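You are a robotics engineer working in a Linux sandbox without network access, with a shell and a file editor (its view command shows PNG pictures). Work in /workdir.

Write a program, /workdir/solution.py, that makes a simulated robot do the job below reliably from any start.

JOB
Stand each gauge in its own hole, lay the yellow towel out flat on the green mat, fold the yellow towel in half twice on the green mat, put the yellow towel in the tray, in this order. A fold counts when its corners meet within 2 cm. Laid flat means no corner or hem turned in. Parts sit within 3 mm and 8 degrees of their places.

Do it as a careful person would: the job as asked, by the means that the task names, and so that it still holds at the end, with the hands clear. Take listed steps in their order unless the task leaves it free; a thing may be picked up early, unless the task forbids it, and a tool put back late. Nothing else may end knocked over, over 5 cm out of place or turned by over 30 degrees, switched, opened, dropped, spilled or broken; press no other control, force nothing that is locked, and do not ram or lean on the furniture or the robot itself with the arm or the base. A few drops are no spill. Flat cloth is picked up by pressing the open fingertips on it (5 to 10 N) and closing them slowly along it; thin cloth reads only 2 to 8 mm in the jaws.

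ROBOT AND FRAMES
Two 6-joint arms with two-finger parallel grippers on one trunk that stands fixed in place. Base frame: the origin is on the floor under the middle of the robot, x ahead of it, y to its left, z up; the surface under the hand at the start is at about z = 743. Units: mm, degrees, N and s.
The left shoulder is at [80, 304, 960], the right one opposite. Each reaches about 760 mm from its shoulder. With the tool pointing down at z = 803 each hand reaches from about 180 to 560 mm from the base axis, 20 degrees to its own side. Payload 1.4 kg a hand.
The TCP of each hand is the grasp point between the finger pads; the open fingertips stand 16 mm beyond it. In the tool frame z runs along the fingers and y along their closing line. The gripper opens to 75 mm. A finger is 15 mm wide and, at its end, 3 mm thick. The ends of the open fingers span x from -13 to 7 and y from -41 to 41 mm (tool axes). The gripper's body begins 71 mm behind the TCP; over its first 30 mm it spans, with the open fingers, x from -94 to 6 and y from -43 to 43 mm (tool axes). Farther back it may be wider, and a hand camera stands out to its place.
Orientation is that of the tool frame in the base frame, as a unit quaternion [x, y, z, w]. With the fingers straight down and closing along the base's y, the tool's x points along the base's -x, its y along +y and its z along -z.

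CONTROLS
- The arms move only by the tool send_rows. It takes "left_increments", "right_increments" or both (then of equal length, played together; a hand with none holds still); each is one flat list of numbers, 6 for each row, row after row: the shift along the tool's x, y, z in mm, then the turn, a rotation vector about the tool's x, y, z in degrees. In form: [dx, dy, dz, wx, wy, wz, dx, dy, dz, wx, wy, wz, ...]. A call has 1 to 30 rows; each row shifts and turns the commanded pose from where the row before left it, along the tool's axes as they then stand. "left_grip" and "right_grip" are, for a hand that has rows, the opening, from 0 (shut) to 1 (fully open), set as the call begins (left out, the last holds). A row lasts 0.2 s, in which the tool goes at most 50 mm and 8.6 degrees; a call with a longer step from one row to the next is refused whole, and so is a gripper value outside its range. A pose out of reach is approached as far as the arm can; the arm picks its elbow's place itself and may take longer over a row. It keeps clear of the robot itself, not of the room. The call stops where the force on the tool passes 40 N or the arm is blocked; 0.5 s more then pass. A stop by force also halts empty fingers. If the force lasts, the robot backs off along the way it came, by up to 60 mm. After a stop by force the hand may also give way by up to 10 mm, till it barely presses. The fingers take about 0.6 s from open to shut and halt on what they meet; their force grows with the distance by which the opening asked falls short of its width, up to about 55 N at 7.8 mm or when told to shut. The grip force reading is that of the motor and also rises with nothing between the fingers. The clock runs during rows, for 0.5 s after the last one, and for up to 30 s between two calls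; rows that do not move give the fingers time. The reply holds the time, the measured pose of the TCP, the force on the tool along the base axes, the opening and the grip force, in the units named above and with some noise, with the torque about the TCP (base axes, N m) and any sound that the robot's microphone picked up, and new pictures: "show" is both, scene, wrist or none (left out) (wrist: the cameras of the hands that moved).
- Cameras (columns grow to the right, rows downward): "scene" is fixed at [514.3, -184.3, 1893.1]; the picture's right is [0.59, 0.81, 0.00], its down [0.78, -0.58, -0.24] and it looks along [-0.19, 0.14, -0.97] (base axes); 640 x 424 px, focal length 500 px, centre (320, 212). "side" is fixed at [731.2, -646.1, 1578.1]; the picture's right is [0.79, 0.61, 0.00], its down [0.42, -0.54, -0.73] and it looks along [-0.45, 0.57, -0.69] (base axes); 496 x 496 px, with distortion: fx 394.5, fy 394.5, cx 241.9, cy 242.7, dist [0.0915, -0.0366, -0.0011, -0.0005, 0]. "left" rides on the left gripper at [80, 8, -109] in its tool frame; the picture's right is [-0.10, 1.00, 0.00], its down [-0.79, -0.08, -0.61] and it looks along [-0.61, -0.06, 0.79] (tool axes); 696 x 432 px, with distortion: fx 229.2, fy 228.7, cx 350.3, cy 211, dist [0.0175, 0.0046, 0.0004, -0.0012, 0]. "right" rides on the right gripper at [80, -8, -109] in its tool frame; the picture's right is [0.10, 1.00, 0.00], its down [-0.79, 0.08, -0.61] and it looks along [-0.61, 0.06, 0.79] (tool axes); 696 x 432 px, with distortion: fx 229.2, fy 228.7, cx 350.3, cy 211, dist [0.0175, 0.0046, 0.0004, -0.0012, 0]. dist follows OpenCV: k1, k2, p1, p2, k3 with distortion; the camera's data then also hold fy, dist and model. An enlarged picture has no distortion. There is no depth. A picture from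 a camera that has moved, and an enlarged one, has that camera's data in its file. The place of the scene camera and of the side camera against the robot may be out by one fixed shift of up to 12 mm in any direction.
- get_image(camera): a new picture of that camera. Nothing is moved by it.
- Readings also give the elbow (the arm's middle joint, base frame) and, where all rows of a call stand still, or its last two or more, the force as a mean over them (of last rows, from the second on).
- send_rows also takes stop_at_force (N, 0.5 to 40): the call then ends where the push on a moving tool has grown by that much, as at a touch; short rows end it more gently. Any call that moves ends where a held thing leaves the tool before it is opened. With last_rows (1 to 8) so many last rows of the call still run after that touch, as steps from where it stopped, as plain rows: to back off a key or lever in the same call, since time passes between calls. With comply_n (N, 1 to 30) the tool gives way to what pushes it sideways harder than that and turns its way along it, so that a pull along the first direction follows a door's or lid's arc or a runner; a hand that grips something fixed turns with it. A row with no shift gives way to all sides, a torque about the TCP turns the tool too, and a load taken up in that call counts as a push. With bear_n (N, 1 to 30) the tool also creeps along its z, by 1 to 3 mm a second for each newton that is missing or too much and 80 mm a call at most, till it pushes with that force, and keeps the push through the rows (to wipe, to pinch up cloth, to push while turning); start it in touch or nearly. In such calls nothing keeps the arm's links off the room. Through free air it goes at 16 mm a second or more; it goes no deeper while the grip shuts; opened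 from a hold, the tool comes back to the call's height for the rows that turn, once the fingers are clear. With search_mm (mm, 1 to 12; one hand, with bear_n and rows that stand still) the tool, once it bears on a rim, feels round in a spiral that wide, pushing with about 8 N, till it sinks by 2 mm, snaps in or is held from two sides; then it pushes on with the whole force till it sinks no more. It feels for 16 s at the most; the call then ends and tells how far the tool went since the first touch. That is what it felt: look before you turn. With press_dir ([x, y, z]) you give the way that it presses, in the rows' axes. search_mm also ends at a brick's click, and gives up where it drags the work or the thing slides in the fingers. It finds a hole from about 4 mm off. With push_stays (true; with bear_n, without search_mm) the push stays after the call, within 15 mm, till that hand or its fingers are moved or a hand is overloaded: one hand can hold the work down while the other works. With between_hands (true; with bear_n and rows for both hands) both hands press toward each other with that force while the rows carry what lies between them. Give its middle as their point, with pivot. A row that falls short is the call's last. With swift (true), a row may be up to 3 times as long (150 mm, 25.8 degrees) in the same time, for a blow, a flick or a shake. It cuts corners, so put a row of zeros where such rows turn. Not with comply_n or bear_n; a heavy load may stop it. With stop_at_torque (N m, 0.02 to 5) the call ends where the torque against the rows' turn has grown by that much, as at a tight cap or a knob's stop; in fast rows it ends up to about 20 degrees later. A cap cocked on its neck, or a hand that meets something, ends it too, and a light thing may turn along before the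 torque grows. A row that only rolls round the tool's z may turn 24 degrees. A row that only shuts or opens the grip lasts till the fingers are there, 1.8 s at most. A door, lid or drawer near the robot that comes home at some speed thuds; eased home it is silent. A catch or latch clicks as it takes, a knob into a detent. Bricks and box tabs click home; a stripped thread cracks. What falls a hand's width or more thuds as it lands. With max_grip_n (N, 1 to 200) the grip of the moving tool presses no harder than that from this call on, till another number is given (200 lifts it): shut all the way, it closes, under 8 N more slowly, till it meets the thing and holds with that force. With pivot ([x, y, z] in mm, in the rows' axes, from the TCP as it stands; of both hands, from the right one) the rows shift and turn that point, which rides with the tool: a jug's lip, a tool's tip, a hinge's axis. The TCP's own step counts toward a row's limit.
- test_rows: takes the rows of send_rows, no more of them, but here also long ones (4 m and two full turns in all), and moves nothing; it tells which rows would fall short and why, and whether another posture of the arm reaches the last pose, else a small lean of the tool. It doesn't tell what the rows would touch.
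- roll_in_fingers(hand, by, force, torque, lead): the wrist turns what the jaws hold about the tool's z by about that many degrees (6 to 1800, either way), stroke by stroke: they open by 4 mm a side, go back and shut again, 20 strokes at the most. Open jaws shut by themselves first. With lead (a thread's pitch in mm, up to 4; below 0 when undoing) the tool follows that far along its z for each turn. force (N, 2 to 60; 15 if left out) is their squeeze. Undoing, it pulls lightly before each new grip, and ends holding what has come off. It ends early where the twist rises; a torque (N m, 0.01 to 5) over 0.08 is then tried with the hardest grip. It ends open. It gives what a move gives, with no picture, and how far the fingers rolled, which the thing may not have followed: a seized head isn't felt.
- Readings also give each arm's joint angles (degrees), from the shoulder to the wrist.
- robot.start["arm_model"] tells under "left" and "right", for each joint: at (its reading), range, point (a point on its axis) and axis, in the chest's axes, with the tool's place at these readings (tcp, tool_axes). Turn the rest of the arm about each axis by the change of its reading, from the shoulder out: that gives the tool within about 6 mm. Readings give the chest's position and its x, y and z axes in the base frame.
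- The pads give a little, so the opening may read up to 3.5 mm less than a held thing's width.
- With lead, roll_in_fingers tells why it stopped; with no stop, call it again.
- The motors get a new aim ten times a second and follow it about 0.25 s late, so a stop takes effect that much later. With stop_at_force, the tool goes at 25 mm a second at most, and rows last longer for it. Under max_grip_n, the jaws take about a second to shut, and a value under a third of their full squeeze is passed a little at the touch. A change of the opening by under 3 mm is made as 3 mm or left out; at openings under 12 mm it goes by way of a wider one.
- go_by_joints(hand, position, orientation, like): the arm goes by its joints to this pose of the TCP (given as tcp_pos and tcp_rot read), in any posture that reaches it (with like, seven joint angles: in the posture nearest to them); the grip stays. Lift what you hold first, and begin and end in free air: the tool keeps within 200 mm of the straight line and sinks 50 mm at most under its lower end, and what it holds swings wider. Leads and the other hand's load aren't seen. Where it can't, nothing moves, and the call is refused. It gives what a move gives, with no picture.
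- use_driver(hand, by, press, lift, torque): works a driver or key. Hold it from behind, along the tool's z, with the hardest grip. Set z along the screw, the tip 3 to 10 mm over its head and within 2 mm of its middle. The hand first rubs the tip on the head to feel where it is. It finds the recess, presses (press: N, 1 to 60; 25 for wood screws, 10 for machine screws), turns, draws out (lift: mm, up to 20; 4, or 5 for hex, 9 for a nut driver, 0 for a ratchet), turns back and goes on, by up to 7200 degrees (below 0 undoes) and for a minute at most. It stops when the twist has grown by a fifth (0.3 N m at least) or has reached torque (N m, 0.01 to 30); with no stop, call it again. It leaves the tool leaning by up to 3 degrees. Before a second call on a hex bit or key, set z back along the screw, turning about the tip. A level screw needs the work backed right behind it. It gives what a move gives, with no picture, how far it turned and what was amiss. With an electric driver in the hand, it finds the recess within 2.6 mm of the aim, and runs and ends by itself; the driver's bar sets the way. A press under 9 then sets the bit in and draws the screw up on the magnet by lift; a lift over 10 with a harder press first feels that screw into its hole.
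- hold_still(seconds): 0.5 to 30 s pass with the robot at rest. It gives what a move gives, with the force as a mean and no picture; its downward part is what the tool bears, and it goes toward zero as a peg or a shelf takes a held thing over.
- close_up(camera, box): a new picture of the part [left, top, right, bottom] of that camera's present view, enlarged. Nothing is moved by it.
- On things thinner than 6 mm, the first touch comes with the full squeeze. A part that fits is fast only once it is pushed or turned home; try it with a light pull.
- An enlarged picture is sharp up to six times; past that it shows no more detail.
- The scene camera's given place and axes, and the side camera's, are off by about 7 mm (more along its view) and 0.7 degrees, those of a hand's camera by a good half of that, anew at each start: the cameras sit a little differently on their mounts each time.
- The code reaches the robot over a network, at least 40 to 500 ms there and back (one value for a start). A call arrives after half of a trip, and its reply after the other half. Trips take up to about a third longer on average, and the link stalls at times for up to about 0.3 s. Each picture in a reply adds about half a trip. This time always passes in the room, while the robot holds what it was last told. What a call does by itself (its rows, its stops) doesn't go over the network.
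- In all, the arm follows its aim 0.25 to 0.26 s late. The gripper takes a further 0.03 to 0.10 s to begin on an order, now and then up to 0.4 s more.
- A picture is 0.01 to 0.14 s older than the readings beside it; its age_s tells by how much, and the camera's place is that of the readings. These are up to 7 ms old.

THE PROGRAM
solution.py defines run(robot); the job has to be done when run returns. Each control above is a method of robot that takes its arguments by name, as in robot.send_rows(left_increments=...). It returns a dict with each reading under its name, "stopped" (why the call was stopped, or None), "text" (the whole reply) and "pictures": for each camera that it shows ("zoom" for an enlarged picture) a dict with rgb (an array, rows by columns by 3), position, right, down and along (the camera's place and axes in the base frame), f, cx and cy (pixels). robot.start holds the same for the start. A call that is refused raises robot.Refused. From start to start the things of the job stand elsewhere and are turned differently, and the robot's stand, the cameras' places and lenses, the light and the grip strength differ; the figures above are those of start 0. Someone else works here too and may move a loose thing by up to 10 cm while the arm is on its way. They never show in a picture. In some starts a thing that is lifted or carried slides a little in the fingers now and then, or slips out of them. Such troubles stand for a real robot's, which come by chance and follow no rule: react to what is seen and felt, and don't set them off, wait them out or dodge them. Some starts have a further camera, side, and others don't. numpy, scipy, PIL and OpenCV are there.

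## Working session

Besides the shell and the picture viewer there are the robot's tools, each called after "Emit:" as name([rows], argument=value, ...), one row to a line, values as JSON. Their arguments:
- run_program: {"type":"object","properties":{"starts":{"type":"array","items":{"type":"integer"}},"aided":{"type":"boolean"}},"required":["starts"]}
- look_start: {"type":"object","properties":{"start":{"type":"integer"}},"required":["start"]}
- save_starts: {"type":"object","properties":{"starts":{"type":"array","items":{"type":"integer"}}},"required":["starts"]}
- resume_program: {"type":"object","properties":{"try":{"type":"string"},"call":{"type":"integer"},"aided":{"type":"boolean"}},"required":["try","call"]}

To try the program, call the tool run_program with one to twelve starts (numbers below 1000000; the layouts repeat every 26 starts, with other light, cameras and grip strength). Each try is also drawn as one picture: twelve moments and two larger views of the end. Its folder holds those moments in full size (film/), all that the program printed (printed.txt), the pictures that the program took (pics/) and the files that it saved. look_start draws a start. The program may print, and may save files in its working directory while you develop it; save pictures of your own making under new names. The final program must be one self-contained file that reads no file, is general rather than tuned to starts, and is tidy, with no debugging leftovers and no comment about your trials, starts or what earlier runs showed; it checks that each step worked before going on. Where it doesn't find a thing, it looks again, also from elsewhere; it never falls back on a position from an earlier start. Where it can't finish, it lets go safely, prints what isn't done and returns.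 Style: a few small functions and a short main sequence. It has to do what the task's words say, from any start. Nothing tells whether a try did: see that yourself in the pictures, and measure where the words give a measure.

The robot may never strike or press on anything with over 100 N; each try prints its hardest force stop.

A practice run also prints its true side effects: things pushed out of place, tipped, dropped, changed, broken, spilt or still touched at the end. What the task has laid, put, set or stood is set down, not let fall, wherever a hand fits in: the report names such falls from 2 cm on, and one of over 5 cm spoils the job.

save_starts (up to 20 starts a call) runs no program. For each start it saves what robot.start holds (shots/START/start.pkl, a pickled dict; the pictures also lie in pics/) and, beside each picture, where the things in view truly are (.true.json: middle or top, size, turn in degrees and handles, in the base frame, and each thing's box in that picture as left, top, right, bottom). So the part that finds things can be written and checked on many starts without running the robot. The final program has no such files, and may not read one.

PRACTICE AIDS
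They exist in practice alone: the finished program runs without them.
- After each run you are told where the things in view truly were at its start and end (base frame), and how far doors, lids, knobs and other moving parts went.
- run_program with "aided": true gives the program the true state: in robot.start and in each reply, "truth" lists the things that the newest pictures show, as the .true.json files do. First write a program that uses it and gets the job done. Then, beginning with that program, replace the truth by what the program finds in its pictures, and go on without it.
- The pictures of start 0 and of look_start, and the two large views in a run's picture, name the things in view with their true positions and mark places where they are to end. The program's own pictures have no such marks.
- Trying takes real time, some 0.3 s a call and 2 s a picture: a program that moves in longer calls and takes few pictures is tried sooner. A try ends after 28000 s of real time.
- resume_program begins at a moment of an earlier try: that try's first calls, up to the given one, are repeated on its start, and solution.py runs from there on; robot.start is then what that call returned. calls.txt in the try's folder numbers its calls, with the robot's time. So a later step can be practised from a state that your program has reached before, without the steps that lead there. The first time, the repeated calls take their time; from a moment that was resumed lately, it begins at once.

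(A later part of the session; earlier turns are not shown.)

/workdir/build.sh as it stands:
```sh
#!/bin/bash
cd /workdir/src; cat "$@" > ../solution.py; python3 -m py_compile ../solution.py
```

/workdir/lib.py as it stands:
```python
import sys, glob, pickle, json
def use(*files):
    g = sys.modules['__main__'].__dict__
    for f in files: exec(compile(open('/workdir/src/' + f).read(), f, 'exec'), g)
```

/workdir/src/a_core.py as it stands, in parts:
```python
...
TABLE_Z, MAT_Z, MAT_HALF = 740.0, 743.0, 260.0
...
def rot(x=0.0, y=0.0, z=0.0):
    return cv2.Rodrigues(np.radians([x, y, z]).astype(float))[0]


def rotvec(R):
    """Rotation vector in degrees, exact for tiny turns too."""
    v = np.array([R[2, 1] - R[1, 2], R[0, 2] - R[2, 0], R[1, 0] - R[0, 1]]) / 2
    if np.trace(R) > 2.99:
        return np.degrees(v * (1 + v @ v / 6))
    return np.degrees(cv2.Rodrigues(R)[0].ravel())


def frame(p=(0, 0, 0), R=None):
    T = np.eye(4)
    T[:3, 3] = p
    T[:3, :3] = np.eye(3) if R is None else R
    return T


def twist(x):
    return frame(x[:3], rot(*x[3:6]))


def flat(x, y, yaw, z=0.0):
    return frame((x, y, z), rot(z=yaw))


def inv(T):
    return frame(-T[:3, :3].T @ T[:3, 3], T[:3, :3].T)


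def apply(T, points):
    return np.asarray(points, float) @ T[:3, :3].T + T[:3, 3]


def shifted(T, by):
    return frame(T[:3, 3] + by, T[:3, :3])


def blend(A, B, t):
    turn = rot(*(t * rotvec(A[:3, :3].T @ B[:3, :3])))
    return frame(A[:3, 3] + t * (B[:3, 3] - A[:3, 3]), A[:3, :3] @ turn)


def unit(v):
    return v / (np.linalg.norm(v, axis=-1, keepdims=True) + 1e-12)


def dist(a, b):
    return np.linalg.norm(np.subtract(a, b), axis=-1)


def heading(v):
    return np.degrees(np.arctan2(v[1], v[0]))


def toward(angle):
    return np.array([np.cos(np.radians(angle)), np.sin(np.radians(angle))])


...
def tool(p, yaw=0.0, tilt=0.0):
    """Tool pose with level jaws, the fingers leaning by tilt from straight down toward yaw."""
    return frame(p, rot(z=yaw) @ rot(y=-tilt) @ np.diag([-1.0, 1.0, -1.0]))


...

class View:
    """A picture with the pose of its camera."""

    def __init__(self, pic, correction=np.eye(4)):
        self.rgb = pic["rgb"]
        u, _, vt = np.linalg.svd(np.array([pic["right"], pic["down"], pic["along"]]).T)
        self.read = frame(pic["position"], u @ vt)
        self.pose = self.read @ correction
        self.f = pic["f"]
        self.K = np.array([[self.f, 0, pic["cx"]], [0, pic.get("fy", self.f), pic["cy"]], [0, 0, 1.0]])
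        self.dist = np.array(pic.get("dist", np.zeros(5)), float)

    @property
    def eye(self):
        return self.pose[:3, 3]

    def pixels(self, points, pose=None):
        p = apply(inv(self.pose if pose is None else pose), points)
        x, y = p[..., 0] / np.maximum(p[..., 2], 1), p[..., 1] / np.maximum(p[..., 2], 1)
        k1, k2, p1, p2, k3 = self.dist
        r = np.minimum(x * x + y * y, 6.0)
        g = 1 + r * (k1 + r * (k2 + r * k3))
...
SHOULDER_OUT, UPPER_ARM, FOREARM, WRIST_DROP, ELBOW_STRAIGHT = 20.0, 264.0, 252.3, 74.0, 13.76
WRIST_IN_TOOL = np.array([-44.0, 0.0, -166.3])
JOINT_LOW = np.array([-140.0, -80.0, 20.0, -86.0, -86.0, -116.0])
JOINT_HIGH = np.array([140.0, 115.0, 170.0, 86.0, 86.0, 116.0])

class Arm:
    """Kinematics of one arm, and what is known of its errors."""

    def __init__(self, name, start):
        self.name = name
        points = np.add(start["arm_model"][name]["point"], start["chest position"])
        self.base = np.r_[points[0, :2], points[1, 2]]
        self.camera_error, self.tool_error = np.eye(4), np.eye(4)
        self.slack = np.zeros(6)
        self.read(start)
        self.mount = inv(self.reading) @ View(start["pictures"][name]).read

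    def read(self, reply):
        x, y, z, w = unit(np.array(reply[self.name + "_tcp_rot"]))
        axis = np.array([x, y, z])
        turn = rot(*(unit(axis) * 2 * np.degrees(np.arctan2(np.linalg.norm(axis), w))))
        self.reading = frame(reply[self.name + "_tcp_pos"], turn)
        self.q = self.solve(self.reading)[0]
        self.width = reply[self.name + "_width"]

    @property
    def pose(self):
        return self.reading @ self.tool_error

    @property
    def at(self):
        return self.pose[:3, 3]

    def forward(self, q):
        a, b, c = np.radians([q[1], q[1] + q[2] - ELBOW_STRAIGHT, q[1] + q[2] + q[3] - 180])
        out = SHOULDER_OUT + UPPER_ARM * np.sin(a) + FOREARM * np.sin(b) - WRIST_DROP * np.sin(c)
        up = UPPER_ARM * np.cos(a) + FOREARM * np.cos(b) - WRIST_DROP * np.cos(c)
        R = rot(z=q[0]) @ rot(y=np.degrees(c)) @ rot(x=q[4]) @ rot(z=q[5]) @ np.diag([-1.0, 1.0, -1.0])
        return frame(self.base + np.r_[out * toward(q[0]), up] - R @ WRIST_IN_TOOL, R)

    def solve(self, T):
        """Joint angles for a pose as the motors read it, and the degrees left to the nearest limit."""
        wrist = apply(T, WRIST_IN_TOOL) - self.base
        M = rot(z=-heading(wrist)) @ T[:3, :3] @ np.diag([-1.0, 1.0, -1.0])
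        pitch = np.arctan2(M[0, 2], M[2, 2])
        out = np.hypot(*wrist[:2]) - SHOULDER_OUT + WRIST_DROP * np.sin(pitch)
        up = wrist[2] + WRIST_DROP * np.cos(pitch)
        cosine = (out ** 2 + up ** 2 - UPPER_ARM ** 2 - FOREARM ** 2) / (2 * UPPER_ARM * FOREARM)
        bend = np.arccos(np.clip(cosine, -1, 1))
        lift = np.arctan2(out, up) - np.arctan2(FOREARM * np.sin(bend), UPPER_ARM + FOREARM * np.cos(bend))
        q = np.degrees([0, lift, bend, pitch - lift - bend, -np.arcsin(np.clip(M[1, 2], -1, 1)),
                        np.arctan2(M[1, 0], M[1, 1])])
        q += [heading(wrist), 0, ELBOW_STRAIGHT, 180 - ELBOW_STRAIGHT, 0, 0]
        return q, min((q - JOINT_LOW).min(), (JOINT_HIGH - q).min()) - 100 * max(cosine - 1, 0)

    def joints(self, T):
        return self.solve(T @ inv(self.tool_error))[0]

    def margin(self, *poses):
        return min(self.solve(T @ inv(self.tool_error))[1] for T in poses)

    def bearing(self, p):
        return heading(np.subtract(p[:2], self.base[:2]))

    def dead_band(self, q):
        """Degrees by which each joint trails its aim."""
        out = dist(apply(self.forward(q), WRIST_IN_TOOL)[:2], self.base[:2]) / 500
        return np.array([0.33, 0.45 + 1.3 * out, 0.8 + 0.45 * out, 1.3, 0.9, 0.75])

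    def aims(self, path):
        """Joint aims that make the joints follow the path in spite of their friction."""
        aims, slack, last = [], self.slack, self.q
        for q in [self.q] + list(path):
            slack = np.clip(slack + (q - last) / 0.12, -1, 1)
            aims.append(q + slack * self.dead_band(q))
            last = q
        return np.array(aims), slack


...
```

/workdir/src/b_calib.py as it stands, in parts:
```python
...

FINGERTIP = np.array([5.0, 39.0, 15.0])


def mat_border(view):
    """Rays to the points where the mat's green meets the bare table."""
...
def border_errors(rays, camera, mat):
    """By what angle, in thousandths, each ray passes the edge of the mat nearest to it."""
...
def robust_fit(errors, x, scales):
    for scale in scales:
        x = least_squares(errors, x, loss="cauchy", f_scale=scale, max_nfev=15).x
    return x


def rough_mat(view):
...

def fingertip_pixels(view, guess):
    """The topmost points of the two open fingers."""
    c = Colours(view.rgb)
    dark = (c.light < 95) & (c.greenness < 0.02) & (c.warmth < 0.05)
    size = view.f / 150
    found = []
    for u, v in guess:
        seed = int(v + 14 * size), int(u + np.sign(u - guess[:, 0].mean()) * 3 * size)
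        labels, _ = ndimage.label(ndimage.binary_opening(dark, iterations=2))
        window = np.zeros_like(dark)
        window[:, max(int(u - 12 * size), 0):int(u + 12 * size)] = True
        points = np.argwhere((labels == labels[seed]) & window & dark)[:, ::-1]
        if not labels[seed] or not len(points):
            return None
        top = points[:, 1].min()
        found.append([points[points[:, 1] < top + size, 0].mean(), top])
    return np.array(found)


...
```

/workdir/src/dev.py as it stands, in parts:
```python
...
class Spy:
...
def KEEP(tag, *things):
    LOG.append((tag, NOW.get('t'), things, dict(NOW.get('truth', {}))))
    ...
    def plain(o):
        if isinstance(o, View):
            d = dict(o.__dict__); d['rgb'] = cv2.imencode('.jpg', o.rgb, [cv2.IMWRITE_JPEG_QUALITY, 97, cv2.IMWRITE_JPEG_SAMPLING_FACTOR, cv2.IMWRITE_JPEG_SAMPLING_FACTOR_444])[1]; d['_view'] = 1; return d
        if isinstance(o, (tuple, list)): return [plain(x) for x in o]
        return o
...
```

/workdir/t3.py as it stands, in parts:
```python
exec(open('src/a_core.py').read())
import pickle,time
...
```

```bash
cd /workdir && cat > t7.py <<'EOF'
from lib import *
use('a_core.py','b_calib.py','dev.py')
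st=pickle.load(open('shots/0/start.pkl','rb'))
arms={n:Arm(n,st) for n in ('left','right')}
D=pickle.load(open('poses.pkl','rb'))
for s,n in ((20,'left'),(20,'right'),(17,'left'),(36,'left'),(53,'right'),(49,'right'),(33,'right')):
    a=arms[n]
    for e in [x for x in D if x[0]==s and x[1]==n]:
        Rd=e[3]@inv(a.mount); Tr=e[4]@inv(a.mount); q=a.solve(Rd)[0]
        w=rotvec(Tr[:3,:3]@Rd[:3,:3].T); dp=Tr[:3,3]-Rd[:3,3]
        J=rot(z=-q[0])
        print(s,n[0],e[2][-13:-9],q.round(0),'base',dp,w,'j1',J@dp,J@w,'tool',Rd[:3,:3].T@dp,Rd[:3,:3].T@w, e[5][:3].max().round(1))
    print()
EOF
python3 t7.py
```

```text
20 l /000 [ 41.   5. 101.  74.   1. -40.] base [-4.5 18.6  1. ] [ 4.6 -4.6 -1.9] j1 [ 8.8 17.   1. ] [ 0.5 -6.5 -1.9] tool [ 4.3 18.7 -0.9] [-4.6 -4.6  1.8] 2.0
20 l /002 [-20.  11.  89.  85.  -3.  29.] base [  0.7 -10.3  -5.1] [-1.9 -6.3 -1.9] j1 [ 4.2 -9.4 -5.1] [ 0.4 -6.6 -1.9] tool [  0.5 -10.3   5.1] [ 2.7 -5.9  2.1] 0.4
20 l /006 [-21.  16.  89.  59.  -3. -13.] base [ -2.  -14.4   5.5] [-1.3 -6.3 -1.8] j1 [  3.2 -14.1   5.5] [ 1.  -6.3 -1.8] tool [ -7.7 -13.   -3.6] [-1.9 -5.9  2.3] 0.5
20 l /011 [-37.  21.  79.  86.   7. -48.] base [ -9.5 -19.8  -6.5] [-3.8 -5.2 -1.6] j1 [  4.3 -21.5  -6.5] [ 0.1 -6.4 -1.6] tool [-19.8 -11.1   3.1] [-5.  -4.2  0.7] 0.5
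20 l /015 [-35.  13.  99.  67.   0.  15.] base [ -5.2 -18.8  -2.1] [-2.9 -5.4 -2.2] j1 [  6.5 -18.4  -2.1] [ 0.7 -6.1 -2.2] tool [ -1.6 -19.4   2.1] [ 0.9 -6.   2.2] 0.6

20 r 000_ [ 44.  16.  87.  76.  -1. -43.] base [-5.6  0.3 -2.5] [ 0.3  1.3 -3.3] j1 [-3.9  4.1 -2.5] [ 1.1  0.7 -3.3] tool [5.7 0.4 2.4] [-0.3  1.3  3.3] 1.7
20 r 003_ [  3.   8.  93.  85.   1. -13.] base [-2.   4.4  0.2] [ 1.4  0.1 -3.6] j1 [-1.8  4.5  0.2] [ 1.4  0.1 -3.6] tool [2.8 4.  0. ] [-1.7  0.4  3.4] 0.4
20 r 008_ [ 8. 12. 95. 59.  7. 26.] base [-5.7 -0.5 -1.3] [ 1.8  1.3 -3.2] j1 [-5.7  0.3 -1.3] [ 1.9  1.  -3.2] tool [ 5.1  2.8 -0.1] [-1.3  0.   3.6] 0.5
20 r 012_ [24. 11. 93. 82. -9. 60.] base [-6.2 -3.8 -2.7] [ 0.9  0.4 -3.8] j1 [-7.2 -0.9 -2.7] [ 0.9 -0.  -3.8] tool [3.8 5.8 3.4] [-1.1 -0.9  3.7] 0.5
20 r 016_ [ 20.   5. 109.  66.   0.  -0.] base [-6.6  2.4 -0.8] [ 0.8  1.1 -3.1] j1 [-5.3  4.6 -0.8] [ 1.1  0.8 -3.1] tool [5.4 4.6 0.7] [-1.   0.8  3.1] 1.6

17 l /000 [ 47.   3.  92.  84.   1. -46.] base [-5.   1.   1.8] [-0.8  3.6  0.4] j1 [-2.7  4.4  1.8] [2.1 3.  0.4] tool [ 5.   1.1 -1.8] [ 0.7  3.6 -0.3] 1.7
17 l /002 [-11.   9.  92.  84.  -2.  21.] base [-3.7  9.9  1.1] [3.6 1.4 0.1] j1 [-5.6  8.9  1.1] [3.2 2.1 0.1] tool [ 2.1 10.3 -1. ] [-3.8  0.8 -0.4] 0.7
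17 l /006 [-14.  13.  94.  60.  -5. -20.] base [-0.6 11.6 -0.5] [3.5 1.9 1.4] j1 [-3.4 11.1 -0.5] [2.9 2.7 1.4] tool [ 7.   9.2 -1.3] [-2.1  3.5 -0.9] 0.6
17 l /015 [-28.   8. 105.  67.   0.   8.] base [-0.6 17.9 -6.2] [3.1 0.3 0.2] j1 [-8.9 15.5 -6.2] [2.7 1.7 0.2] tool [ 6.7 16.5  6.3] [-2.9  1.3 -0.2] 2.5

36 l /000 [-11.  15.  89.  75.   0.  10.] base [1.  2.2 0.5] [-0.5 -3.6 -0.9] j1 [0.6 2.3 0.5] [ 0.1 -3.6 -0.9] tool [-1.   2.2 -0.5] [ 0.5 -3.6  0.9] 1.9
36 l /002 [-28.  15.  84.  85.  -3.  38.] base [ 3.5 -0.9 -3. ] [-1.3 -3.5 -1. ] j1 [ 3.5  0.8 -3. ] [ 0.5 -3.7 -1. ] tool [-3.5 -1.5  2.7] [ 1.8 -3.2  1.1] 0.5
36 l /006 [-29.  21.  83.  61.  -2.  -6.] base [ 1.6 -4.7  2.8] [-1.1 -3.2 -1.2] j1 [ 3.7 -3.3  2.8] [ 0.6 -3.3 -1.2] tool [-4.6 -2.9 -1.7] [-0.6 -3.2  1.4] 0.4
36 l /011 [-41.  29.  69.  86.   5. -37.] base [ 8.1 -9.2  0.8] [-2.6 -1.2 -0.8] j1 [12.2 -1.6  0.8] [-1.1 -2.6 -0.8] tool [-10.6   6.1  -1.6] [-0.7 -2.8  0.6] 1.9
36 l /015 [-42.  21.  89.  71.   0.  22.] base [ 2.4 -3.7 -3. ] [-1.5 -2.7 -1.1] j1 [ 4.3 -1.2 -3. ] [ 0.7 -3.  -1.1] tool [-3.6 -2.7  2.9] [ 0.5 -3.1  1. ] 0.7

53 r 000_ [ 44.  17.  86.  76.   1. -43.] base [-0.4 -0.8 -0.2] [-0.8 -0.4  1.2] j1 [-0.8 -0.3 -0.2] [-0.8  0.3  1.2] tool [ 0.4 -0.8  0.2] [ 0.8 -0.3 -1.2] 1.7
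53 r 003_ [  0.   8.  93.  85.   1. -10.] base [0.2 0.3 0.9] [-0.1 -0.5  1.1] j1 [0.2 0.3 0.9] [-0.1 -0.5  1.1] tool [-0.1  0.3 -0.9] [ 0.1 -0.5 -1.1] 0.4
53 r 008_ [ 5. 11. 97. 59.  8. 30.] base [-0.2 -1.6  1.5] [-0.8 -0.2  0.6] j1 [-0.4 -1.6  1.5] [-0.8 -0.1  0.6] tool [ 0.7 -1.2 -1.7] [ 0.6  0.3 -0.8] 0.5
53 r 012_ [22.  9. 95. 81. -9. 63.] base [12.4  0.4  9.8] [-0.   1.4  0.9] j1 [11.7 -4.2  9.8] [0.5 1.3 0.9] tool [  0.2 -12.3  -9.9] [-1.2  0.2 -1.1] 1.2

49 r 003_ [-8.  7. 94. 84.  0. -2.] base [3.7 7.  6.3] [ 2.3  5.  -0.1] j1 [2.8 7.4 6.3] [ 1.7  5.3 -0.1] tool [-1.9  7.5 -6.6] [-1.5  5.3 -0. ] 1.8
49 r 008_ [-2. 12. 95. 61.  9. 36.] base [-1.7  2.5 -1.6] [1.6 6.1 0. ] j1 [-1.7  2.4 -1.6] [1.4 6.2 0. ] tool [0.4 3.  1.6] [-4.6  4.1  1.2] 0.5
49 r 012_ [14.  6. 98. 79. -9. 70.] base [ 0.9 -2.2 -1.1] [-0.1  6.5 -0.5] j1 [ 0.3 -2.4 -1.1] [ 1.5  6.4 -0.5] tool [ 1.9 -1.1  1.4] [-6.5  0.7 -0.6] 2.4

33 r 000_ [ 51.  30.  67.  82.   1. -50.] base [-11.6   6.6  -2.6] [-0.1 -3.3  1.7] j1 [-2.2 13.2 -2.6] [-2.6 -2.   1.7] tool [11.5  6.8  2.8] [ 0.1 -3.2 -1.8] 0.9
33 r 003_ [ 20.  11.  89.  85.   2. -30.] base [-8.   4.4  0.1] [-0.8 -3.4  1.7] j1 [-6.   6.9  0.1] [-1.9 -2.9  1.7] tool [8.6 3.  0.7] [ 0.3 -3.5 -1.7] 0.4
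33 r 008_ [23. 17. 89. 59.  3. 12.] base [-6.4 -2.   1.1] [-0.9 -3.2  0.9] j1 [-6.7  0.6  1.1] [-2.  -2.6  0.9] tool [ 5.9  2.  -2.7] [ 2.2 -2.1 -1.5] 0.5
33 r 013_ [38. 23. 77. 87. -7. 47.] base [-1.1 -1.3  1.9] [ 0.6 -2.8  1.5] j1 [-1.6 -0.3  1.9] [-1.2 -2.6  1.5] tool [ 1.6  1.  -1.6] [ 2.9 -0.9 -1. ] 0.4
33 r 017_ [ 36.  14.  98.  68.  -0. -15.] base [-9.2  2.5  0.2] [-0.6 -3.3  1.9] j1 [-6.   7.5  0.2] [-2.4 -2.3  1.9] tool [ 7.7  5.6 -0.2] [ 1.7 -2.9 -1.9] 0.9
```

```bash
cd /workdir && cat > t6.py <<'EOF'
from lib import *
use('a_core.py','b_calib.py','dev.py')
st=pickle.load(open('shots/0/start.pkl','rb'))
arms={n:Arm(n,st) for n in ('left','right')}
D=pickle.load(open('poses.pkl','rb'))
X=[]
for s in sorted({d[0] for d in D}):
  for n,a in arms.items():
    d=[x for x in D if x[0]==s and x[1]==n and x[5][:3].max()<1.5]
    qs=[a.solve(x[3]@inv(a.mount))[0] for x in d]
    def res(x):
        out=[]
        for q,e in zip(qs,d):
            M=inv(e[4])@frame(x[12:15])@a.forward(q+x[:6])@a.mount@twist(x[6:12])
            out.append(np.r_[M[:3,3],rotvec(M[:3,:3])*5])
        return np.array(out)
    r=least_squares(lambda x:np.r_[res(x).ravel(),x[:6]/2.5,x[6:9]/2.3,x[9:12]/0.3,x[12:15]/20],np.zeros(15))
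    R=res(r.x); X.append(r.x)
    print(s,n[0],len(d),r.x,'rms mm %.1f deg %.2f'%(np.sqrt((R[:,:3]**2).sum(1).mean()),np.sqrt((R[:,3:]**2).sum(1).mean())/5))
X=np.array(X); print(X.mean(0).round(2),X.std(0).round(2))
EOF
python3 t6.py
```

```text
2 l 2 [ 0.6 -0.1  1.1  0.1  1.5 -2.3 -1.7 -0.6 -1.5  0.  -0.4 -0.2 -0.1 -5.1  4.1] rms mm 0.9 deg 0.27
2 r 4 [-0.5  1.4  1.8  0.8  0.5 -0.8 -0.2 -0.8 -1.4 -0.6  0.3  0.3 10.2  0.7 12.9] rms mm 1.6 deg 0.49
8 l 4 [-0.3  0.7  0.3  2.8 -0.2  0.1 -0.5 -1.2  0.9  0.  -0.2 -0.1 13.3  3.6  0.2] rms mm 1.3 deg 0.33
8 r 3 [ 0.2  0.4 -0.   0.3 -1.4  2.5 -1.   0.3  0.9 -0.3 -0.2 -0.1 -0.   2.3 -0.9] rms mm 1.0 deg 0.48
17 l 2 [ 0.1 -0.6  0.5  2.5  3.4  0.4  2.4 -1.5  0.1 -0.  -0.1 -0.2  8.1 -3.9 -0.6] rms mm 0.9 deg 0.23
17 r 4 [ 0.7 -0.3 -0.1 -0.6 -2.6  2.7  0.5  3.   2.2  0.3  0.  -0.  -3.4  2.9 -3.4] rms mm 0.8 deg 0.33
19 l 2 [-1.1  1.   0.7  0.5  2.5  0.9 -0.7  0.4 -0.1 -0.1 -0.3 -0.2  5.   0.3  1.5] rms mm 0.2 deg 0.26
19 r 4 [-0.   0.9 -0.9 -0.7 -0.5  0.2  1.5 -2.9 -1.9 -0.3  0.4  0.2 -9.   1.6  1.6] rms mm 0.9 deg 0.45
20 l 4 [ -0.6   0.4  -1.5  -5.2   0.3  -1.2  -2.4   2.5   2.4  -0.1   0.1   0.2 -28.6   2.5  -4.1] rms mm 1.0 deg 0.34
20 r 3 [-1.  -0.8  0.7  0.2  1.3 -2.7  1.2 -0.5 -0.8  0.1  0.2  0.1  1.6  0.2 -1.7] rms mm 0.7 deg 0.26
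33 l 2 [-0.6  0.7  1.3  0.8  1.  -1.7 -0.   0.3  0.2 -0.7 -0.2 -0.1  9.4  4.5 -1.7] rms mm 0.4 deg 0.30
33 r 5 [  0.3   0.9  -1.   -1.9  -1.7   1.3   1.6  -6.7  -4.4  -0.5  -0.2  -0.2 -14.1   1.    1.8] rms mm 1.2 deg 0.41
36 l 3 [ -0.8  -1.5  -0.6  -1.2   0.7  -0.3  -0.7   1.5   0.9  -0.   -0.2  -0.1  -3.1   4.2 -11.4] rms mm 0.6 deg 0.33
36 r 5 [ 0.   0.3 -0.1  1.6 -0.6  0.3  0.2 -0.1 -0.1  0.   0.2  0.1  6.1  2.4 -2.8] rms mm 1.1 deg 0.39
40 l 2 [ 0.9 -0.3  0.4 -1.6  1.1  4.2 -3.   0.2 -1.6 -0.2 -0.2 -0.1 -8.9  2.3  3.5] rms mm 0.8 deg 0.15
40 r 4 [  0.8   0.4  -0.3  -2.3  -3.7   1.9   2.7   1.3  -0.4  -0.4   0.   -0.2 -12.    4.2   1.8] rms mm 0.8 deg 0.43
41 l 2 [-0.2  0.9  0.2  1.7  1.4 -2.1  1.4  1.8  2.2  0.2 -0.1 -0.1  5.9 -3.   4.7] rms mm 1.0 deg 0.41
41 r 4 [-0.3 -0.4  0.5  1.4  0.8  3.7  1.7 -0.   2.1 -0.2 -0.  -0.2  6.   1.6 -6.4] rms mm 1.1 deg 0.49
49 l 2 [ 0.3  1.2  0.3  0.7  1.5  3.1 -0.   0.3  0.2 -0.7 -0.  -0.1  2.5  5.2  3. ] rms mm 0.4 deg 0.45
49 r 1 [ 0.1  2.2  1.3  2.6  1.3 -0.3 -0.1  0.3 -0.   0.   0.   0.  15.7 -2.9 16.1] rms mm 0.1 deg 0.02
51 l 5 [ 0.6 -0.   0.2 -1.3 -0.5  2.5 -4.6 -0.6 -1.3 -0.  -0.   0.1 -6.9 -0.1  1.2] rms mm 1.0 deg 0.35
51 r 2 [ 0.5  0.2  1.1  0.7 -1.2  2.4  2.   0.9 -0.6  0.   0.3  0.1  8.5 -3.1  9.3] rms mm 0.8 deg 0.22
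53 l 3 [ 1.2  0.3  0.1 -0.3 -2.7  0.1  2.   1.1  0.4  0.  -0.2 -0.2 -3.3  4.   2.3] rms mm 0.6 deg 0.31
53 r 3 [-2.1 -0.2  3.1 -2.6 -1.   3.2 -2.9 -3.7 -4.2 -0.7  0.4  0.4  6.  18.  14.1] rms mm 4.2 deg 0.27
[-0.   0.3  0.4 -0.1  0.   0.8 -0.  -0.2 -0.3 -0.2 -0.  -0.   0.4  1.8  1.9] [0.7 0.8 0.9 1.8 1.7 1.9 1.9 2.  1.7 0.3 0.2 0.2 9.8 4.4 6.2]
```

```bash
cd /workdir && python3 - <<'EOF'
s=open('src/a_core.py').read()
a=s.index('class View:'); b=s.index('    @property\n    def eye')
s=s[:a]+'''class View:
    """A picture with the pose of its camera."""

    def __init__(self, pic):
        self.rgb = pic["rgb"]
        u, _, vt = np.linalg.svd(np.array([pic["right"], pic["down"], pic["along"]]).T)
        self.pose = self.read = frame(pic["position"], u @ vt)
        self.f = pic["f"]
        self.K = np.array([[self.f, 0, pic["cx"]], [0, pic.get("fy", self.f), pic["cy"]], [0, 0, 1.0]])
        self.dist = np.array(pic.get("dist", np.zeros(5)), float)

'''+s[b:]
a=s.index('class Arm:')
s=s[:a]+'''class Arm:
    """Kinematics of one arm. Its errors: six joint offsets, a shift of its base, and the seat of its camera."""

    def __init__(self, name, start):
        self.name = name
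        self.side = 1 if name == "left" else -1
        points = np.add(start["arm_model"][name]["point"], start["chest position"])
        self.base = np.r_[points[0, :2], points[1, 2]]
        self.errors, self.slack, self.command = np.zeros(15), np.zeros(6), None
        self.read(start)
        self.mount = inv(self.forward(self.q)) @ View(start["pictures"][name]).read

    def read(self, reply):
        *axis, w = reply[self.name + "_tcp_rot"]
        turn = rot(*(unit(np.array(axis)) * 2 * np.degrees(np.arctan2(np.linalg.norm(axis), w))))
        self.q = self.solve(frame(reply[self.name + "_tcp_pos"], turn))
        self.width = reply[self.name + "_width"]

    def forward(self, q):
        a, b, c = np.radians([q[1], q[1] + q[2] - ELBOW_STRAIGHT, q[1] + q[2] + q[3] - 180])
        out = SHOULDER_OUT + UPPER_ARM * np.sin(a) + FOREARM * np.sin(b) - WRIST_DROP * np.sin(c)
        up = UPPER_ARM * np.cos(a) + FOREARM * np.cos(b) - WRIST_DROP * np.cos(c)
        R = rot(z=q[0]) @ rot(y=np.degrees(c)) @ rot(x=q[4]) @ rot(z=q[5]) @ np.diag([-1.0, 1.0, -1.0])
        return frame(self.base + np.r_[out * toward(q[0]), up] - R @ WRIST_IN_TOOL, R)

    def solve(self, T):
        wrist = apply(T, WRIST_IN_TOOL) - self.base
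        M = rot(z=-heading(wrist)) @ T[:3, :3] @ np.diag([-1.0, 1.0, -1.0])
        pitch = np.arctan2(M[0, 2], M[2, 2])
        out = np.hypot(*wrist[:2]) - SHOULDER_OUT + WRIST_DROP * np.sin(pitch)
        up = wrist[2] + WRIST_DROP * np.cos(pitch)
        cosine = (out ** 2 + up ** 2 - UPPER_ARM ** 2 - FOREARM ** 2) / (2 * UPPER_ARM * FOREARM)
        bend = np.arccos(np.clip(cosine, -1, 1))
        lift = np.arctan2(out, up) - np.arctan2(FOREARM * np.sin(bend), UPPER_ARM + FOREARM * np.cos(bend))
        q = np.degrees([0, lift, bend, pitch - lift - bend, -np.arcsin(np.clip(M[1, 2], -1, 1)),
                        np.arctan2(M[1, 0], M[1, 1])])
        return q + [heading(wrist), 0, ELBOW_STRAIGHT - 100 * max(cosine - 1, 0), 180 - ELBOW_STRAIGHT, 0, 0]

    def true_pose(self, q, errors):
        return shifted(self.forward(q + errors[:6]), errors[6:9])

    def true_camera(self, q, errors):
        return self.true_pose(q, errors) @ self.mount @ twist(errors[9:])

    @property
    def pose(self):
        return self.true_pose(self.q, self.errors)

    @property
    def at(self):
        return self.pose[:3, 3]

    def joints(self, T):
        return self.solve(shifted(T, -self.errors[6:9])) - self.errors[:6]

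    def margin(self, *poses):
        """Degrees left to the nearest joint limit."""
        q = np.array([self.joints(T) for T in poses])
        return min((q - JOINT_LOW).min(), (JOINT_HIGH - q).min())

    def bearing(self, p):
        return heading(np.subtract(p[:2], self.base[:2]))

    def dead_band(self, q):
        """Degrees by which each joint trails its aim."""
        out = dist(apply(self.forward(q), WRIST_IN_TOOL)[:2], self.base[:2]) / 500
        return np.array([0.33, 0.45 + 1.3 * out, 0.8 + 0.45 * out, 1.3, 0.9, 0.75])

    def aims(self, path):
        """Joint aims that make the joints follow the path in spite of their friction."""
        aims, last = [], self.q
        for q in [self.q] + list(np.clip(path, JOINT_LOW, JOINT_HIGH)):
            self.slack = np.clip(self.slack + (q - last) / 0.12, -1, 1)
            aims.append(q + self.slack * self.dead_band(q))
            last = q
        if self.command is not None and np.abs(self.command - aims[0]).max() > 3.5:
            aims[0] = self.command
        return np.array(aims)


def steps_between(A, B, mm, degrees):
    return max(dist(A[:3, 3], B[:3, 3]) / mm, np.linalg.norm(rotvec(A[:3, :3].T @ B[:3, :3])) / degrees)


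def row(A, B):
    step = inv(A) @ B
    return [float(v) for v in np.r_[step[:3, 3], rotvec(step[:3, :3])]]


class Rig:
    """The robot: two arms, their cameras and the fixed cameras."""

    def __init__(self, robot):
        self.robot = robot
        self.left, self.right = self.arms = [Arm(name, robot.start) for name in ("left", "right")]
        self.plain = {name: View(pic) for name, pic in robot.start["pictures"].items()}
        self.fixed = {name: view.read for name, view in self.plain.items() if name in ("scene", "side")}
        self.mat = None

    def call(self, control, **arguments):
        reply = getattr(self.robot, control)(**arguments)
        for arm in self.arms:
            arm.read(reply)
        return reply

    def camera(self, name):
        arm = self.left if name == "left" else self.right
        return self.fixed[name] if name in self.fixed else arm.true_camera(arm.q, arm.errors)

    def look(self, camera, around=None, margin=8):
        """A picture; with points given, enlarged to the part that shows them."""
        if around is None:
            view = View(self.robot.get_image(camera=camera)["pictures"][camera])
        else:
            pixels = self.plain[camera].pixels(around, self.camera(camera))
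            size = np.array(self.plain[camera].rgb.shape[1::-1])
            middle = np.clip((pixels.min(0) + pixels.max(0)) / 2, 0, size)
            half = np.maximum((pixels.max(0) - pixels.min(0)) / 2 + margin, size / 12)
            box = np.r_[np.maximum(middle - half, 0), np.minimum(middle + half, size)]
            view = View(self.robot.close_up(camera=camera, box=[int(v) for v in box])["pictures"]["zoom"])
        for arm in self.arms:
            if arm.name == camera:
                arm.q = arm.solve(view.read @ inv(arm.mount))
        view.pose = self.camera(camera)
        return view

    def play(self, paths, grips=None, rest=2, **options):
        """Runs joint paths of equal length, one point a row. Returns why the robot stopped, or None."""
        aims = {arm: arm.aims(path) for arm, path in paths.items()}
        rows = {arm: [] for arm in paths}
        for k in range(len(next(iter(paths.values())))):
            ends = {arm: (arm.forward(q[k]), arm.forward(q[k + 1])) for arm, q in aims.items()}
            n = 1 + int(max(steps_between(A, B, 49, 8.4) for A, B in ends.values()))
            for arm, (A, B) in ends.items():
                rows[arm] += [row(blend(A, B, i / n), blend(A, B, (i + 1) / n)) for i in range(n)]
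        for arm in paths:
            rows[arm] += [[0.0] * 6] * rest
            arm.command = aims[arm][-1]
        for arm, width in (grips or {}).items():
            options[arm.name + "_grip"] = float(np.clip(width / 75, 0, 1))
        for k in range(0, len(next(iter(rows.values()))), 30):
            part = {arm.name + "_increments": sum(r[k:k + 30], []) for arm, r in rows.items()}
            stopped = self.call("send_rows", **part, **options)["stopped"]
            if stopped:
                for arm in paths:
                    arm.slack, arm.command = np.zeros(6), None
                return stopped
        return None

    def move(self, routes, speed=200.0, **options):
        """Takes each hand straight from pose to pose of its route, all in step."""
        paths, last = {arm: [] for arm in routes}, {arm: arm.pose for arm in routes}
        for k in range(len(next(iter(routes.values())))):
            n = 1 + int(max(steps_between(last[arm], r[k], speed / 5, speed / 28) for arm, r in routes.items()))
            for arm, route in routes.items():
                paths[arm] += [arm.joints(blend(last[arm], route[k], (i + 1) / n)) for i in range(n)]
                last[arm] = route[k]
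        return self.play(paths, **options)

    def swing(self, goals, degrees=7.0, **options):
        """Takes the hands to their goals by turning each joint evenly."""
        turns = {arm: arm.joints(T) - arm.q for arm, T in goals.items()}
        n = 1 + int(np.abs(list(turns.values())).max() / degrees)
        return self.play({arm: arm.q + np.outer(np.arange(1, n + 1) / n, turn) for arm, turn in turns.items()}, **options)

    def settle(self, goals, within=1.5, tries=3):
        """Takes out what is left of the hands' errors after a move."""
        for _ in range(tries):
            off = {arm: [T] for arm, T in goals.items() if steps_between(arm.pose, T, within, within * 0.7) > 1}
            if not off or self.move(off, 60, rest=1):
                return

    def grip(self, widths, rows=4, **options):
        """Sets the jaws while the hands stand still, or bear on something."""
        still = {arm.name + "_increments": [0.0] * 6 * rows for arm in widths}
        grips = {arm.name + "_grip": float(np.clip(w / 75, 0, 1)) for arm, w in widths.items() if w is not None}
        if "bear_n" in options:
            for arm in widths:
                arm.slack, arm.command = np.zeros(6), None
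        return self.call("send_rows", **still, **grips, **options)
'''
open('src/a_core.py','w').write(s)
s=open('src/b_calib.py').read()
s=s.replace('FINGERTIP = np.array([5.0, 39.0, 15.0])\n\n\n','')
s=s[:s.index('def fingertip_pixels')]+'''def camera_over_mat(view, mat):
    """The camera's pose in the mat's frame, from the mat's edges; None where they don't fix it."""
    rays = mat_border(view)

    def errors(x):
        return np.r_[border_errors(rays, view.pose @ twist(x), mat), x[:3] / 30, x[3:] / 6]

    x = robust_fit(errors, np.zeros(6), (100, 30, 8))
    fit = least_squares(errors, x, loss="cauchy", f_scale=1.5)
    spread = np.sqrt(np.diag(np.linalg.inv(fit.jac.T @ fit.jac)))[:3].max()
    good = spread < 0.008 * (view.eye[2] - MAT_Z) and np.mean(np.abs(fit.fun) < 3) > 0.8
    return (inv(flat(*mat)) @ view.pose @ twist(fit.x), spread, good)
'''
open('src/b_calib.py','w').write(s)
EOF
cat > src/x3.py <<'EOF'


ST = ((300, 230, 980, 10, 0), (400, 210, 960, -35, 15), (340, 170, 950, -85, 0), (290, 170, 900, -20, 0), (520, 160, 900, -35, 35),
      (420, 170, 1050, -60, 20), (560, 260, 930, -70, 25), (330, 200, 900, 50, 0), (450, 250, 930, -100, 5), (260, 200, 900, -45, 0), (380, 170, 1100, -10, 20))


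def main(robot):
    rig = Rig(robot)
    mat = rough_mat(rig.plain['scene'])
    KEEP('mat', mat)
    for i, (x, y, z, yaw, tilt) in enumerate(ST):
        P = {a: tool((x, mat[1] + a.side * y, z), a.side * yaw, tilt) for a in rig.arms}
        q0 = {a: a.q for a in rig.arms}
        rig.swing(P, rest=4)
        for a in rig.arms:
            q1 = a.q
            v = rig.look(a.name)
            KEEP('view', i, a.name, a.q, a.mount, v, a.margin(P[a]), a.at - P[a][:3, 3], a.q - q0[a], a.q - q1)
EOF
./build.sh a_core.py b_calib.py dev.py x3.py
```

```text
(no output)
```

Emit:
run_program(starts=[20,33,19,17,40,49], aided=false)

```text
start 20: the program ran to its end; ended at 49 s after 33 calls; force stops 0; side effects: none; picture: runs/008_start20/film.png
truly, at the start (base frame, mm): oak block middle [712.0, 334.0, 755.0], turned 16.0 degrees; sixteen millimetre gauge middle [353.0, 384.0, 771.0], turned 157.0 degrees; twenty millimetre gauge middle [357.0, 318.0, 771.0], turned 133.0 degrees; twenty-four millimetre gauge middle [567.0, 433.0, 771.0], turned -64.0 degrees; twenty-eight millimetre gauge middle [503.0, 395.0, 771.0], turned -7.0 degrees; thirty-two millimetre gauge middle [360.0, 442.0, 771.0], turned -31.0 degrees; thirty-six millimetre gauge middle [410.0, 261.0, 771.0], turned 115.0 degrees; forty millimetre gauge middle [487.0, 273.0, 771.0], turned -135.0 degrees; yellow towel middle [409.0, -160.0, 763.0], its own corners [[421.0, -202.0, 744.0], [522.0, -185.0, 744.0], [536.0, -138.0, 744.0], [307.0, -67.0, 744.0]], 29% lying open; green mat top [555.0, -50.0, 743.0], turned -90.0 degrees; tray top [470.0, -435.0, 744.0], turned -90.0 degrees
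truly, at the end (base frame, mm): oak block middle [712.0, 334.0, 755.0], turned 16.0 degrees; sixteen millimetre gauge middle [353.0, 384.0, 771.0], turned 157.0 degrees; twenty millimetre gauge middle [357.0, 318.0, 771.0], turned 133.0 degrees; twenty-four millimetre gauge middle [567.0, 433.0, 771.0], turned -64.0 degrees; twenty-eight millimetre gauge middle [503.0, 395.0, 771.0], turned -7.0 degrees; thirty-two millimetre gauge middle [360.0, 442.0, 771.0], turned -31.0 degrees; thirty-six millimetre gauge middle [410.0, 261.0, 771.0], turned 115.0 degrees; forty millimetre gauge middle [487.0, 273.0, 771.0], turned -135.0 degrees; yellow towel middle [409.0, -160.0, 763.0], its own corners [[421.0, -202.0, 744.0], [522.0, -185.0, 744.0], [536.0, -138.0, 744.0], [307.0, -67.0, 744.0]], 29% lying open; green mat top [555.0, -50.0, 743.0], turned -90.0 degrees; tray top [470.0, -435.0, 744.0], turned -90.0 degrees; tray middle [470.0, -435.0, 755.0], turned -90.0 degrees
real 75 cpu 1

start 33: the program ran to its end; ended at 41 s after 33 calls; force stops 0; side effects: none; picture: runs/008_start33/film.png
truly, at the start (base frame, mm): oak block middle [613.0, 405.0, 755.0], turned 13.0 degrees; sixteen millimetre gauge middle [356.0, 399.0, 771.0], turned 4.0 degrees; twenty millimetre gauge middle [457.0, 529.0, 771.0], turned -146.0 degrees; twenty-four millimetre gauge middle [474.0, 462.0, 771.0], turned 29.0 degrees; twenty-eight millimetre gauge middle [400.0, 371.0, 771.0], turned 151.0 degrees; thirty-two millimetre gauge middle [360.0, 500.0, 771.0], turned -91.0 degrees; thirty-six millimetre gauge middle [525.0, 589.0, 771.0], turned 156.0 degrees; forty millimetre gauge middle [330.0, 564.0, 771.0], turned -46.0 degrees; yellow towel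 middle [376.0, -97.0, 762.0], its own corners [[378.0, -144.0, 744.0], [473.0, -140.0, 744.0], [461.0, -54.0, 744.0], [324.0, 23.0, 744.0]], 31% lying open; green mat top [555.0, 50.0, 743.0], turned -90.0 degrees; tray top [470.0, -335.0, 744.0], turned -90.0 degrees
truly, at the end (base frame, mm): oak block middle [613.0, 405.0, 755.0], turned 13.0 degrees; sixteen millimetre gauge middle [356.0, 399.0, 771.0], turned 4.0 degrees; twenty millimetre gauge middle [457.0, 529.0, 771.0], turned -146.0 degrees; twenty-four millimetre gauge middle [474.0, 462.0, 771.0], turned 29.0 degrees; twenty-eight millimetre gauge middle [400.0, 371.0, 771.0], turned 151.0 degrees; thirty-two millimetre gauge middle [360.0, 500.0, 771.0], turned -91.0 degrees; thirty-six millimetre gauge middle [525.0, 589.0, 771.0], turned 156.0 degrees; forty millimetre gauge middle [330.0, 564.0, 771.0], turned -46.0 degrees; yellow towel middle [376.0, -97.0, 762.0], its own corners [[378.0, -144.0, 744.0], [473.0, -140.0, 744.0], [461.0, -54.0, 744.0], [324.0, 23.0, 744.0]], 31% lying open; green mat top [555.0, 50.0, 743.0], turned -90.0 degrees; tray top [470.0, -335.0, 744.0], turned -90.0 degrees; tray middle [470.0, -335.0, 755.0], turned -90.0 degrees
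real 68 cpu 1

start 19: the program ran to its end; ended at 46 s after 33 calls; force stops 0; side effects: none; picture: runs/008_start19/film.png
truly, at the start (base frame, mm): oak block middle [602.0, 281.0, 755.0], turned -19.0 degrees; sixteen millimetre gauge middle [362.0, 372.0, 771.0], turned 145.0 degrees; twenty millimetre gauge middle [465.0, 163.0, 771.0], turned -115.0 degrees; twenty-four millimetre gauge middle [549.0, 158.0, 771.0], turned -159.0 degrees; twenty-eight millimetre gauge middle [358.0, 247.0, 771.0], turned 152.0 degrees; thirty-two millimetre gauge middle [295.0, 219.0, 771.0], turned -92.0 degrees; thirty-six millimetre gauge middle [412.0, 197.0, 771.0], turned 1.0 degrees; forty millimetre gauge middle [616.0, 154.0, 771.0], turned -11.0 degrees; yellow towel middle [363.0, -211.0, 762.0], its own corners [[369.0, -260.0, 744.0], [465.0, -249.0, 744.0], [446.0, -249.0, 749.0], [289.0, -58.0, 744.0]], 31% lying open; green mat top [555.0, -150.0, 743.0], turned -90.0 degrees; tray top [470.0, -535.0, 744.0], turned -90.0 degrees
truly, at the end (base frame, mm): oak block middle [602.0, 281.0, 755.0], turned -19.0 degrees; sixteen millimetre gauge middle [362.0, 372.0, 771.0], turned 145.0 degrees; twenty millimetre gauge middle [465.0, 163.0, 771.0], turned -115.0 degrees; twenty-four millimetre gauge middle [549.0, 158.0, 771.0], turned -159.0 degrees; twenty-eight millimetre gauge middle [358.0, 247.0, 771.0], turned 152.0 degrees; thirty-two millimetre gauge middle [295.0, 219.0, 771.0], turned -92.0 degrees; thirty-six millimetre gauge middle [412.0, 197.0, 771.0], turned 1.0 degrees; forty millimetre gauge middle [616.0, 154.0, 771.0], turned -11.0 degrees; yellow towel middle [363.0, -211.0, 762.0], its own corners [[369.0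, -260.0, 744.0], [465.0, -249.0, 744.0], [446.0, -249.0, 749.0], [289.0, -58.0, 744.0]], 31% lying open; green mat top [555.0, -150.0, 743.0], turned -90.0 degrees; tray top [470.0, -535.0, 744.0], turned -90.0 degrees; tray middle [470.0, -535.0, 755.0], turned -90.0 degrees
real 70 cpu 1

start 17: the program ran to its end; ended at 43 s after 33 calls; force stops 0; side effects: none; picture: runs/008_start17/film.png
truly, at the start (base frame, mm): oak block middle [550.0, 379.0, 755.0], turned 5.0 degrees; sixteen millimetre gauge middle [303.0, 321.0, 771.0], turned 169.0 degrees; twenty millimetre gauge middle [479.0, 287.0, 771.0], turned 136.0 degrees; twenty-four millimetre gauge middle [335.0, 502.0, 771.0], turned 30.0 degrees; twenty-eight millimetre gauge middle [250.0, 307.0, 771.0], turned -156.0 degrees; thirty-two millimetre gauge middle [575.0, 277.0, 771.0], turned 25.0 degrees; thirty-six millimetre gauge middle [224.0, 382.0, 771.0], turned -24.0 degrees; forty millimetre gauge middle [352.0, 406.0, 771.0], turned -81.0 degrees; yellow towel middle [295.0, -172.0, 764.0], its own corners [[267.0, -184.0, 744.0], [298.0, -278.0, 768.0], [289.0, -227.0, 779.0], [191.0, -38.0, 744.0]], 28% lying open; green mat top [455.0, 0.0, 743.0], turned -90.0 degrees; tray top [370.0, -385.0, 744.0], turned -90.0 degrees; tray middle [370.0, -385.0, 755.0], turned -90.0 degrees
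truly, at the end (base frame, mm): oak block middle [550.0, 379.0, 755.0], turned 5.0 degrees; sixteen millimetre gauge middle [303.0, 321.0, 771.0], turned 169.0 degrees; twenty millimetre gauge middle [479.0, 287.0, 771.0], turned 136.0 degrees; twenty-four millimetre gauge middle [335.0, 502.0, 771.0], turned 30.0 degrees; twenty-eight millimetre gauge middle [250.0, 307.0, 771.0], turned -156.0 degrees; thirty-two millimetre gauge middle [575.0, 277.0, 771.0], turned 25.0 degrees; thirty-six millimetre gauge middle [224.0, 382.0, 771.0], turned -24.0 degrees; forty millimetre gauge middle [352.0, 406.0, 771.0], turned -81.0 degrees; yellow towel middle [295.0, -172.0, 764.0], its own corners [[267.0, -184.0, 744.0], [298.0, -278.0, 768.0], [289.0, -227.0, 779.0], [191.0, -38.0, 744.0]], 28% lying open; green mat top [455.0, 0.0, 743.0], turned -90.0 degrees; tray top [370.0, -385.0, 744.0], turned -90.0 degrees; tray middle [370.0, -385.0, 755.0], turned -90.0 degrees
real 70 cpu 1

start 40: the program ran to its end; ended at 41 s after 33 calls; force stops 0; side effects: none; picture: runs/008_start40/film.png
truly, at the start (base frame, mm): oak block middle [480.0, 310.0, 755.0], turned -90.0 degrees; sixteen millimetre gauge middle [331.0, 239.0, 771.0], turned 147.0 degrees; twenty millimetre gauge middle [354.0, 301.0, 771.0], turned -41.0 degrees; twenty-four millimetre gauge middle [447.0, 463.0, 771.0], turned -56.0 degrees; twenty-eight millimetre gauge middle [229.0, 248.0, 771.0], turned -18.0 degrees; thirty-two millimetre gauge middle [360.0, 461.0, 771.0], turned -87.0 degrees; thirty-six millimetre gauge middle [217.0, 347.0, 771.0], turned -41.0 degrees; forty millimetre gauge middle [287.0, 422.0, 771.0], turned 168.0 degrees; yellow towel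 middle [275.0, -215.0, 760.0], its own corners [[267.0, -260.0, 744.0], [363.0, -304.0, 771.0], [371.0, -223.0, 744.0], [193.0, -87.0, 743.0]], 30% lying open; green mat top [455.0, -50.0, 743.0], turned -90.0 degrees; tray top [370.0, -435.0, 744.0], turned -90.0 degrees
truly, at the end (base frame, mm): oak block middle [480.0, 310.0, 755.0], turned -90.0 degrees; sixteen millimetre gauge middle [331.0, 239.0, 771.0], turned 147.0 degrees; twenty millimetre gauge middle [354.0, 301.0, 771.0], turned -41.0 degrees; twenty-four millimetre gauge middle [447.0, 463.0, 771.0], turned -56.0 degrees; twenty-eight millimetre gauge middle [229.0, 248.0, 771.0], turned -18.0 degrees; thirty-two millimetre gauge middle [360.0, 461.0, 771.0], turned -87.0 degrees; thirty-six millimetre gauge middle [217.0, 347.0, 771.0], turned -41.0 degrees; forty millimetre gauge middle [287.0, 422.0, 771.0], turned 168.0 degrees; yellow towel middle [275.0, -215.0, 760.0], its own corners [[267.0, -260.0, 744.0], [363.0, -304.0, 771.0], [371.0, -223.0, 744.0], [193.0, -87.0, 743.0]], 30% lying open; green mat top [455.0, -50.0, 743.0], turned -90.0 degrees; tray top [370.0, -435.0, 744.0], turned -90.0 degrees; tray middle [370.0, -435.0, 755.0], turned -90.0 degrees
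real 68 cpu 1

start 49: the program ran to its end; ended at 43 s after 33 calls; force stops 0; side effects: none; picture: runs/008_start49/film.png
truly, at the start (base frame, mm): oak block middle [568.0, 266.0, 755.0], turned 87.0 degrees; sixteen millimetre gauge middle [384.0, 198.0, 771.0], turned -172.0 degrees; twenty millimetre gauge middle [386.0, 322.0, 771.0], turned -122.0 degrees; twenty-four millimetre gauge middle [328.0, 260.0, 771.0], turned 106.0 degrees; twenty-eight millimetre gauge middle [392.0, 251.0, 771.0], turned 43.0 degrees; thirty-two millimetre gauge middle [470.0, 313.0, 771.0], turned -13.0 degrees; thirty-six millimetre gauge middle [487.0, 420.0, 771.0], turned -60.0 degrees; forty millimetre gauge middle [330.0, 315.0, 771.0], turned -19.0 degrees; yellow towel middle [325.0, -245.0, 761.0], its own corners [[323.0, -290.0, 744.0], [423.0, -296.0, 744.0], [457.0, -248.0, 744.0], [264.0, -126.0, 730.0]], 29% lying open; green mat top [555.0, -100.0, 743.0], turned -90.0 degrees; tray top [470.0, -485.0, 744.0], turned -90.0 degrees; tray middle [470.0, -485.0, 755.0], turned -90.0 degrees
truly, at the end (base frame, mm): oak block middle [568.0, 266.0, 755.0], turned 87.0 degrees; sixteen millimetre gauge middle [384.0, 198.0, 771.0], turned -172.0 degrees; twenty millimetre gauge middle [386.0, 322.0, 771.0], turned -122.0 degrees; twenty-four millimetre gauge middle [328.0, 260.0, 771.0], turned 106.0 degrees; twenty-eight millimetre gauge middle [392.0, 251.0, 771.0], turned 43.0 degrees; thirty-two millimetre gauge middle [470.0, 313.0, 771.0], turned -13.0 degrees; thirty-six millimetre gauge middle [487.0, 420.0, 771.0], turned -60.0 degrees; forty millimetre gauge middle [330.0, 315.0, 771.0], turned -19.0 degrees; yellow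 towel middle [325.0, -245.0, 761.0], its own corners [[323.0, -290.0, 744.0], [423.0, -296.0, 744.0], [457.0, -248.0, 744.0], [264.0, -126.0, 730.0]], 29% lying open; green mat top [555.0, -100.0, 743.0], turned -90.0 degrees; tray top [470.0, -485.0, 744.0], turned -90.0 degrees; tray middle [470.0, -485.0, 755.0], turned -90.0 degrees
real 68 cpu 1
```

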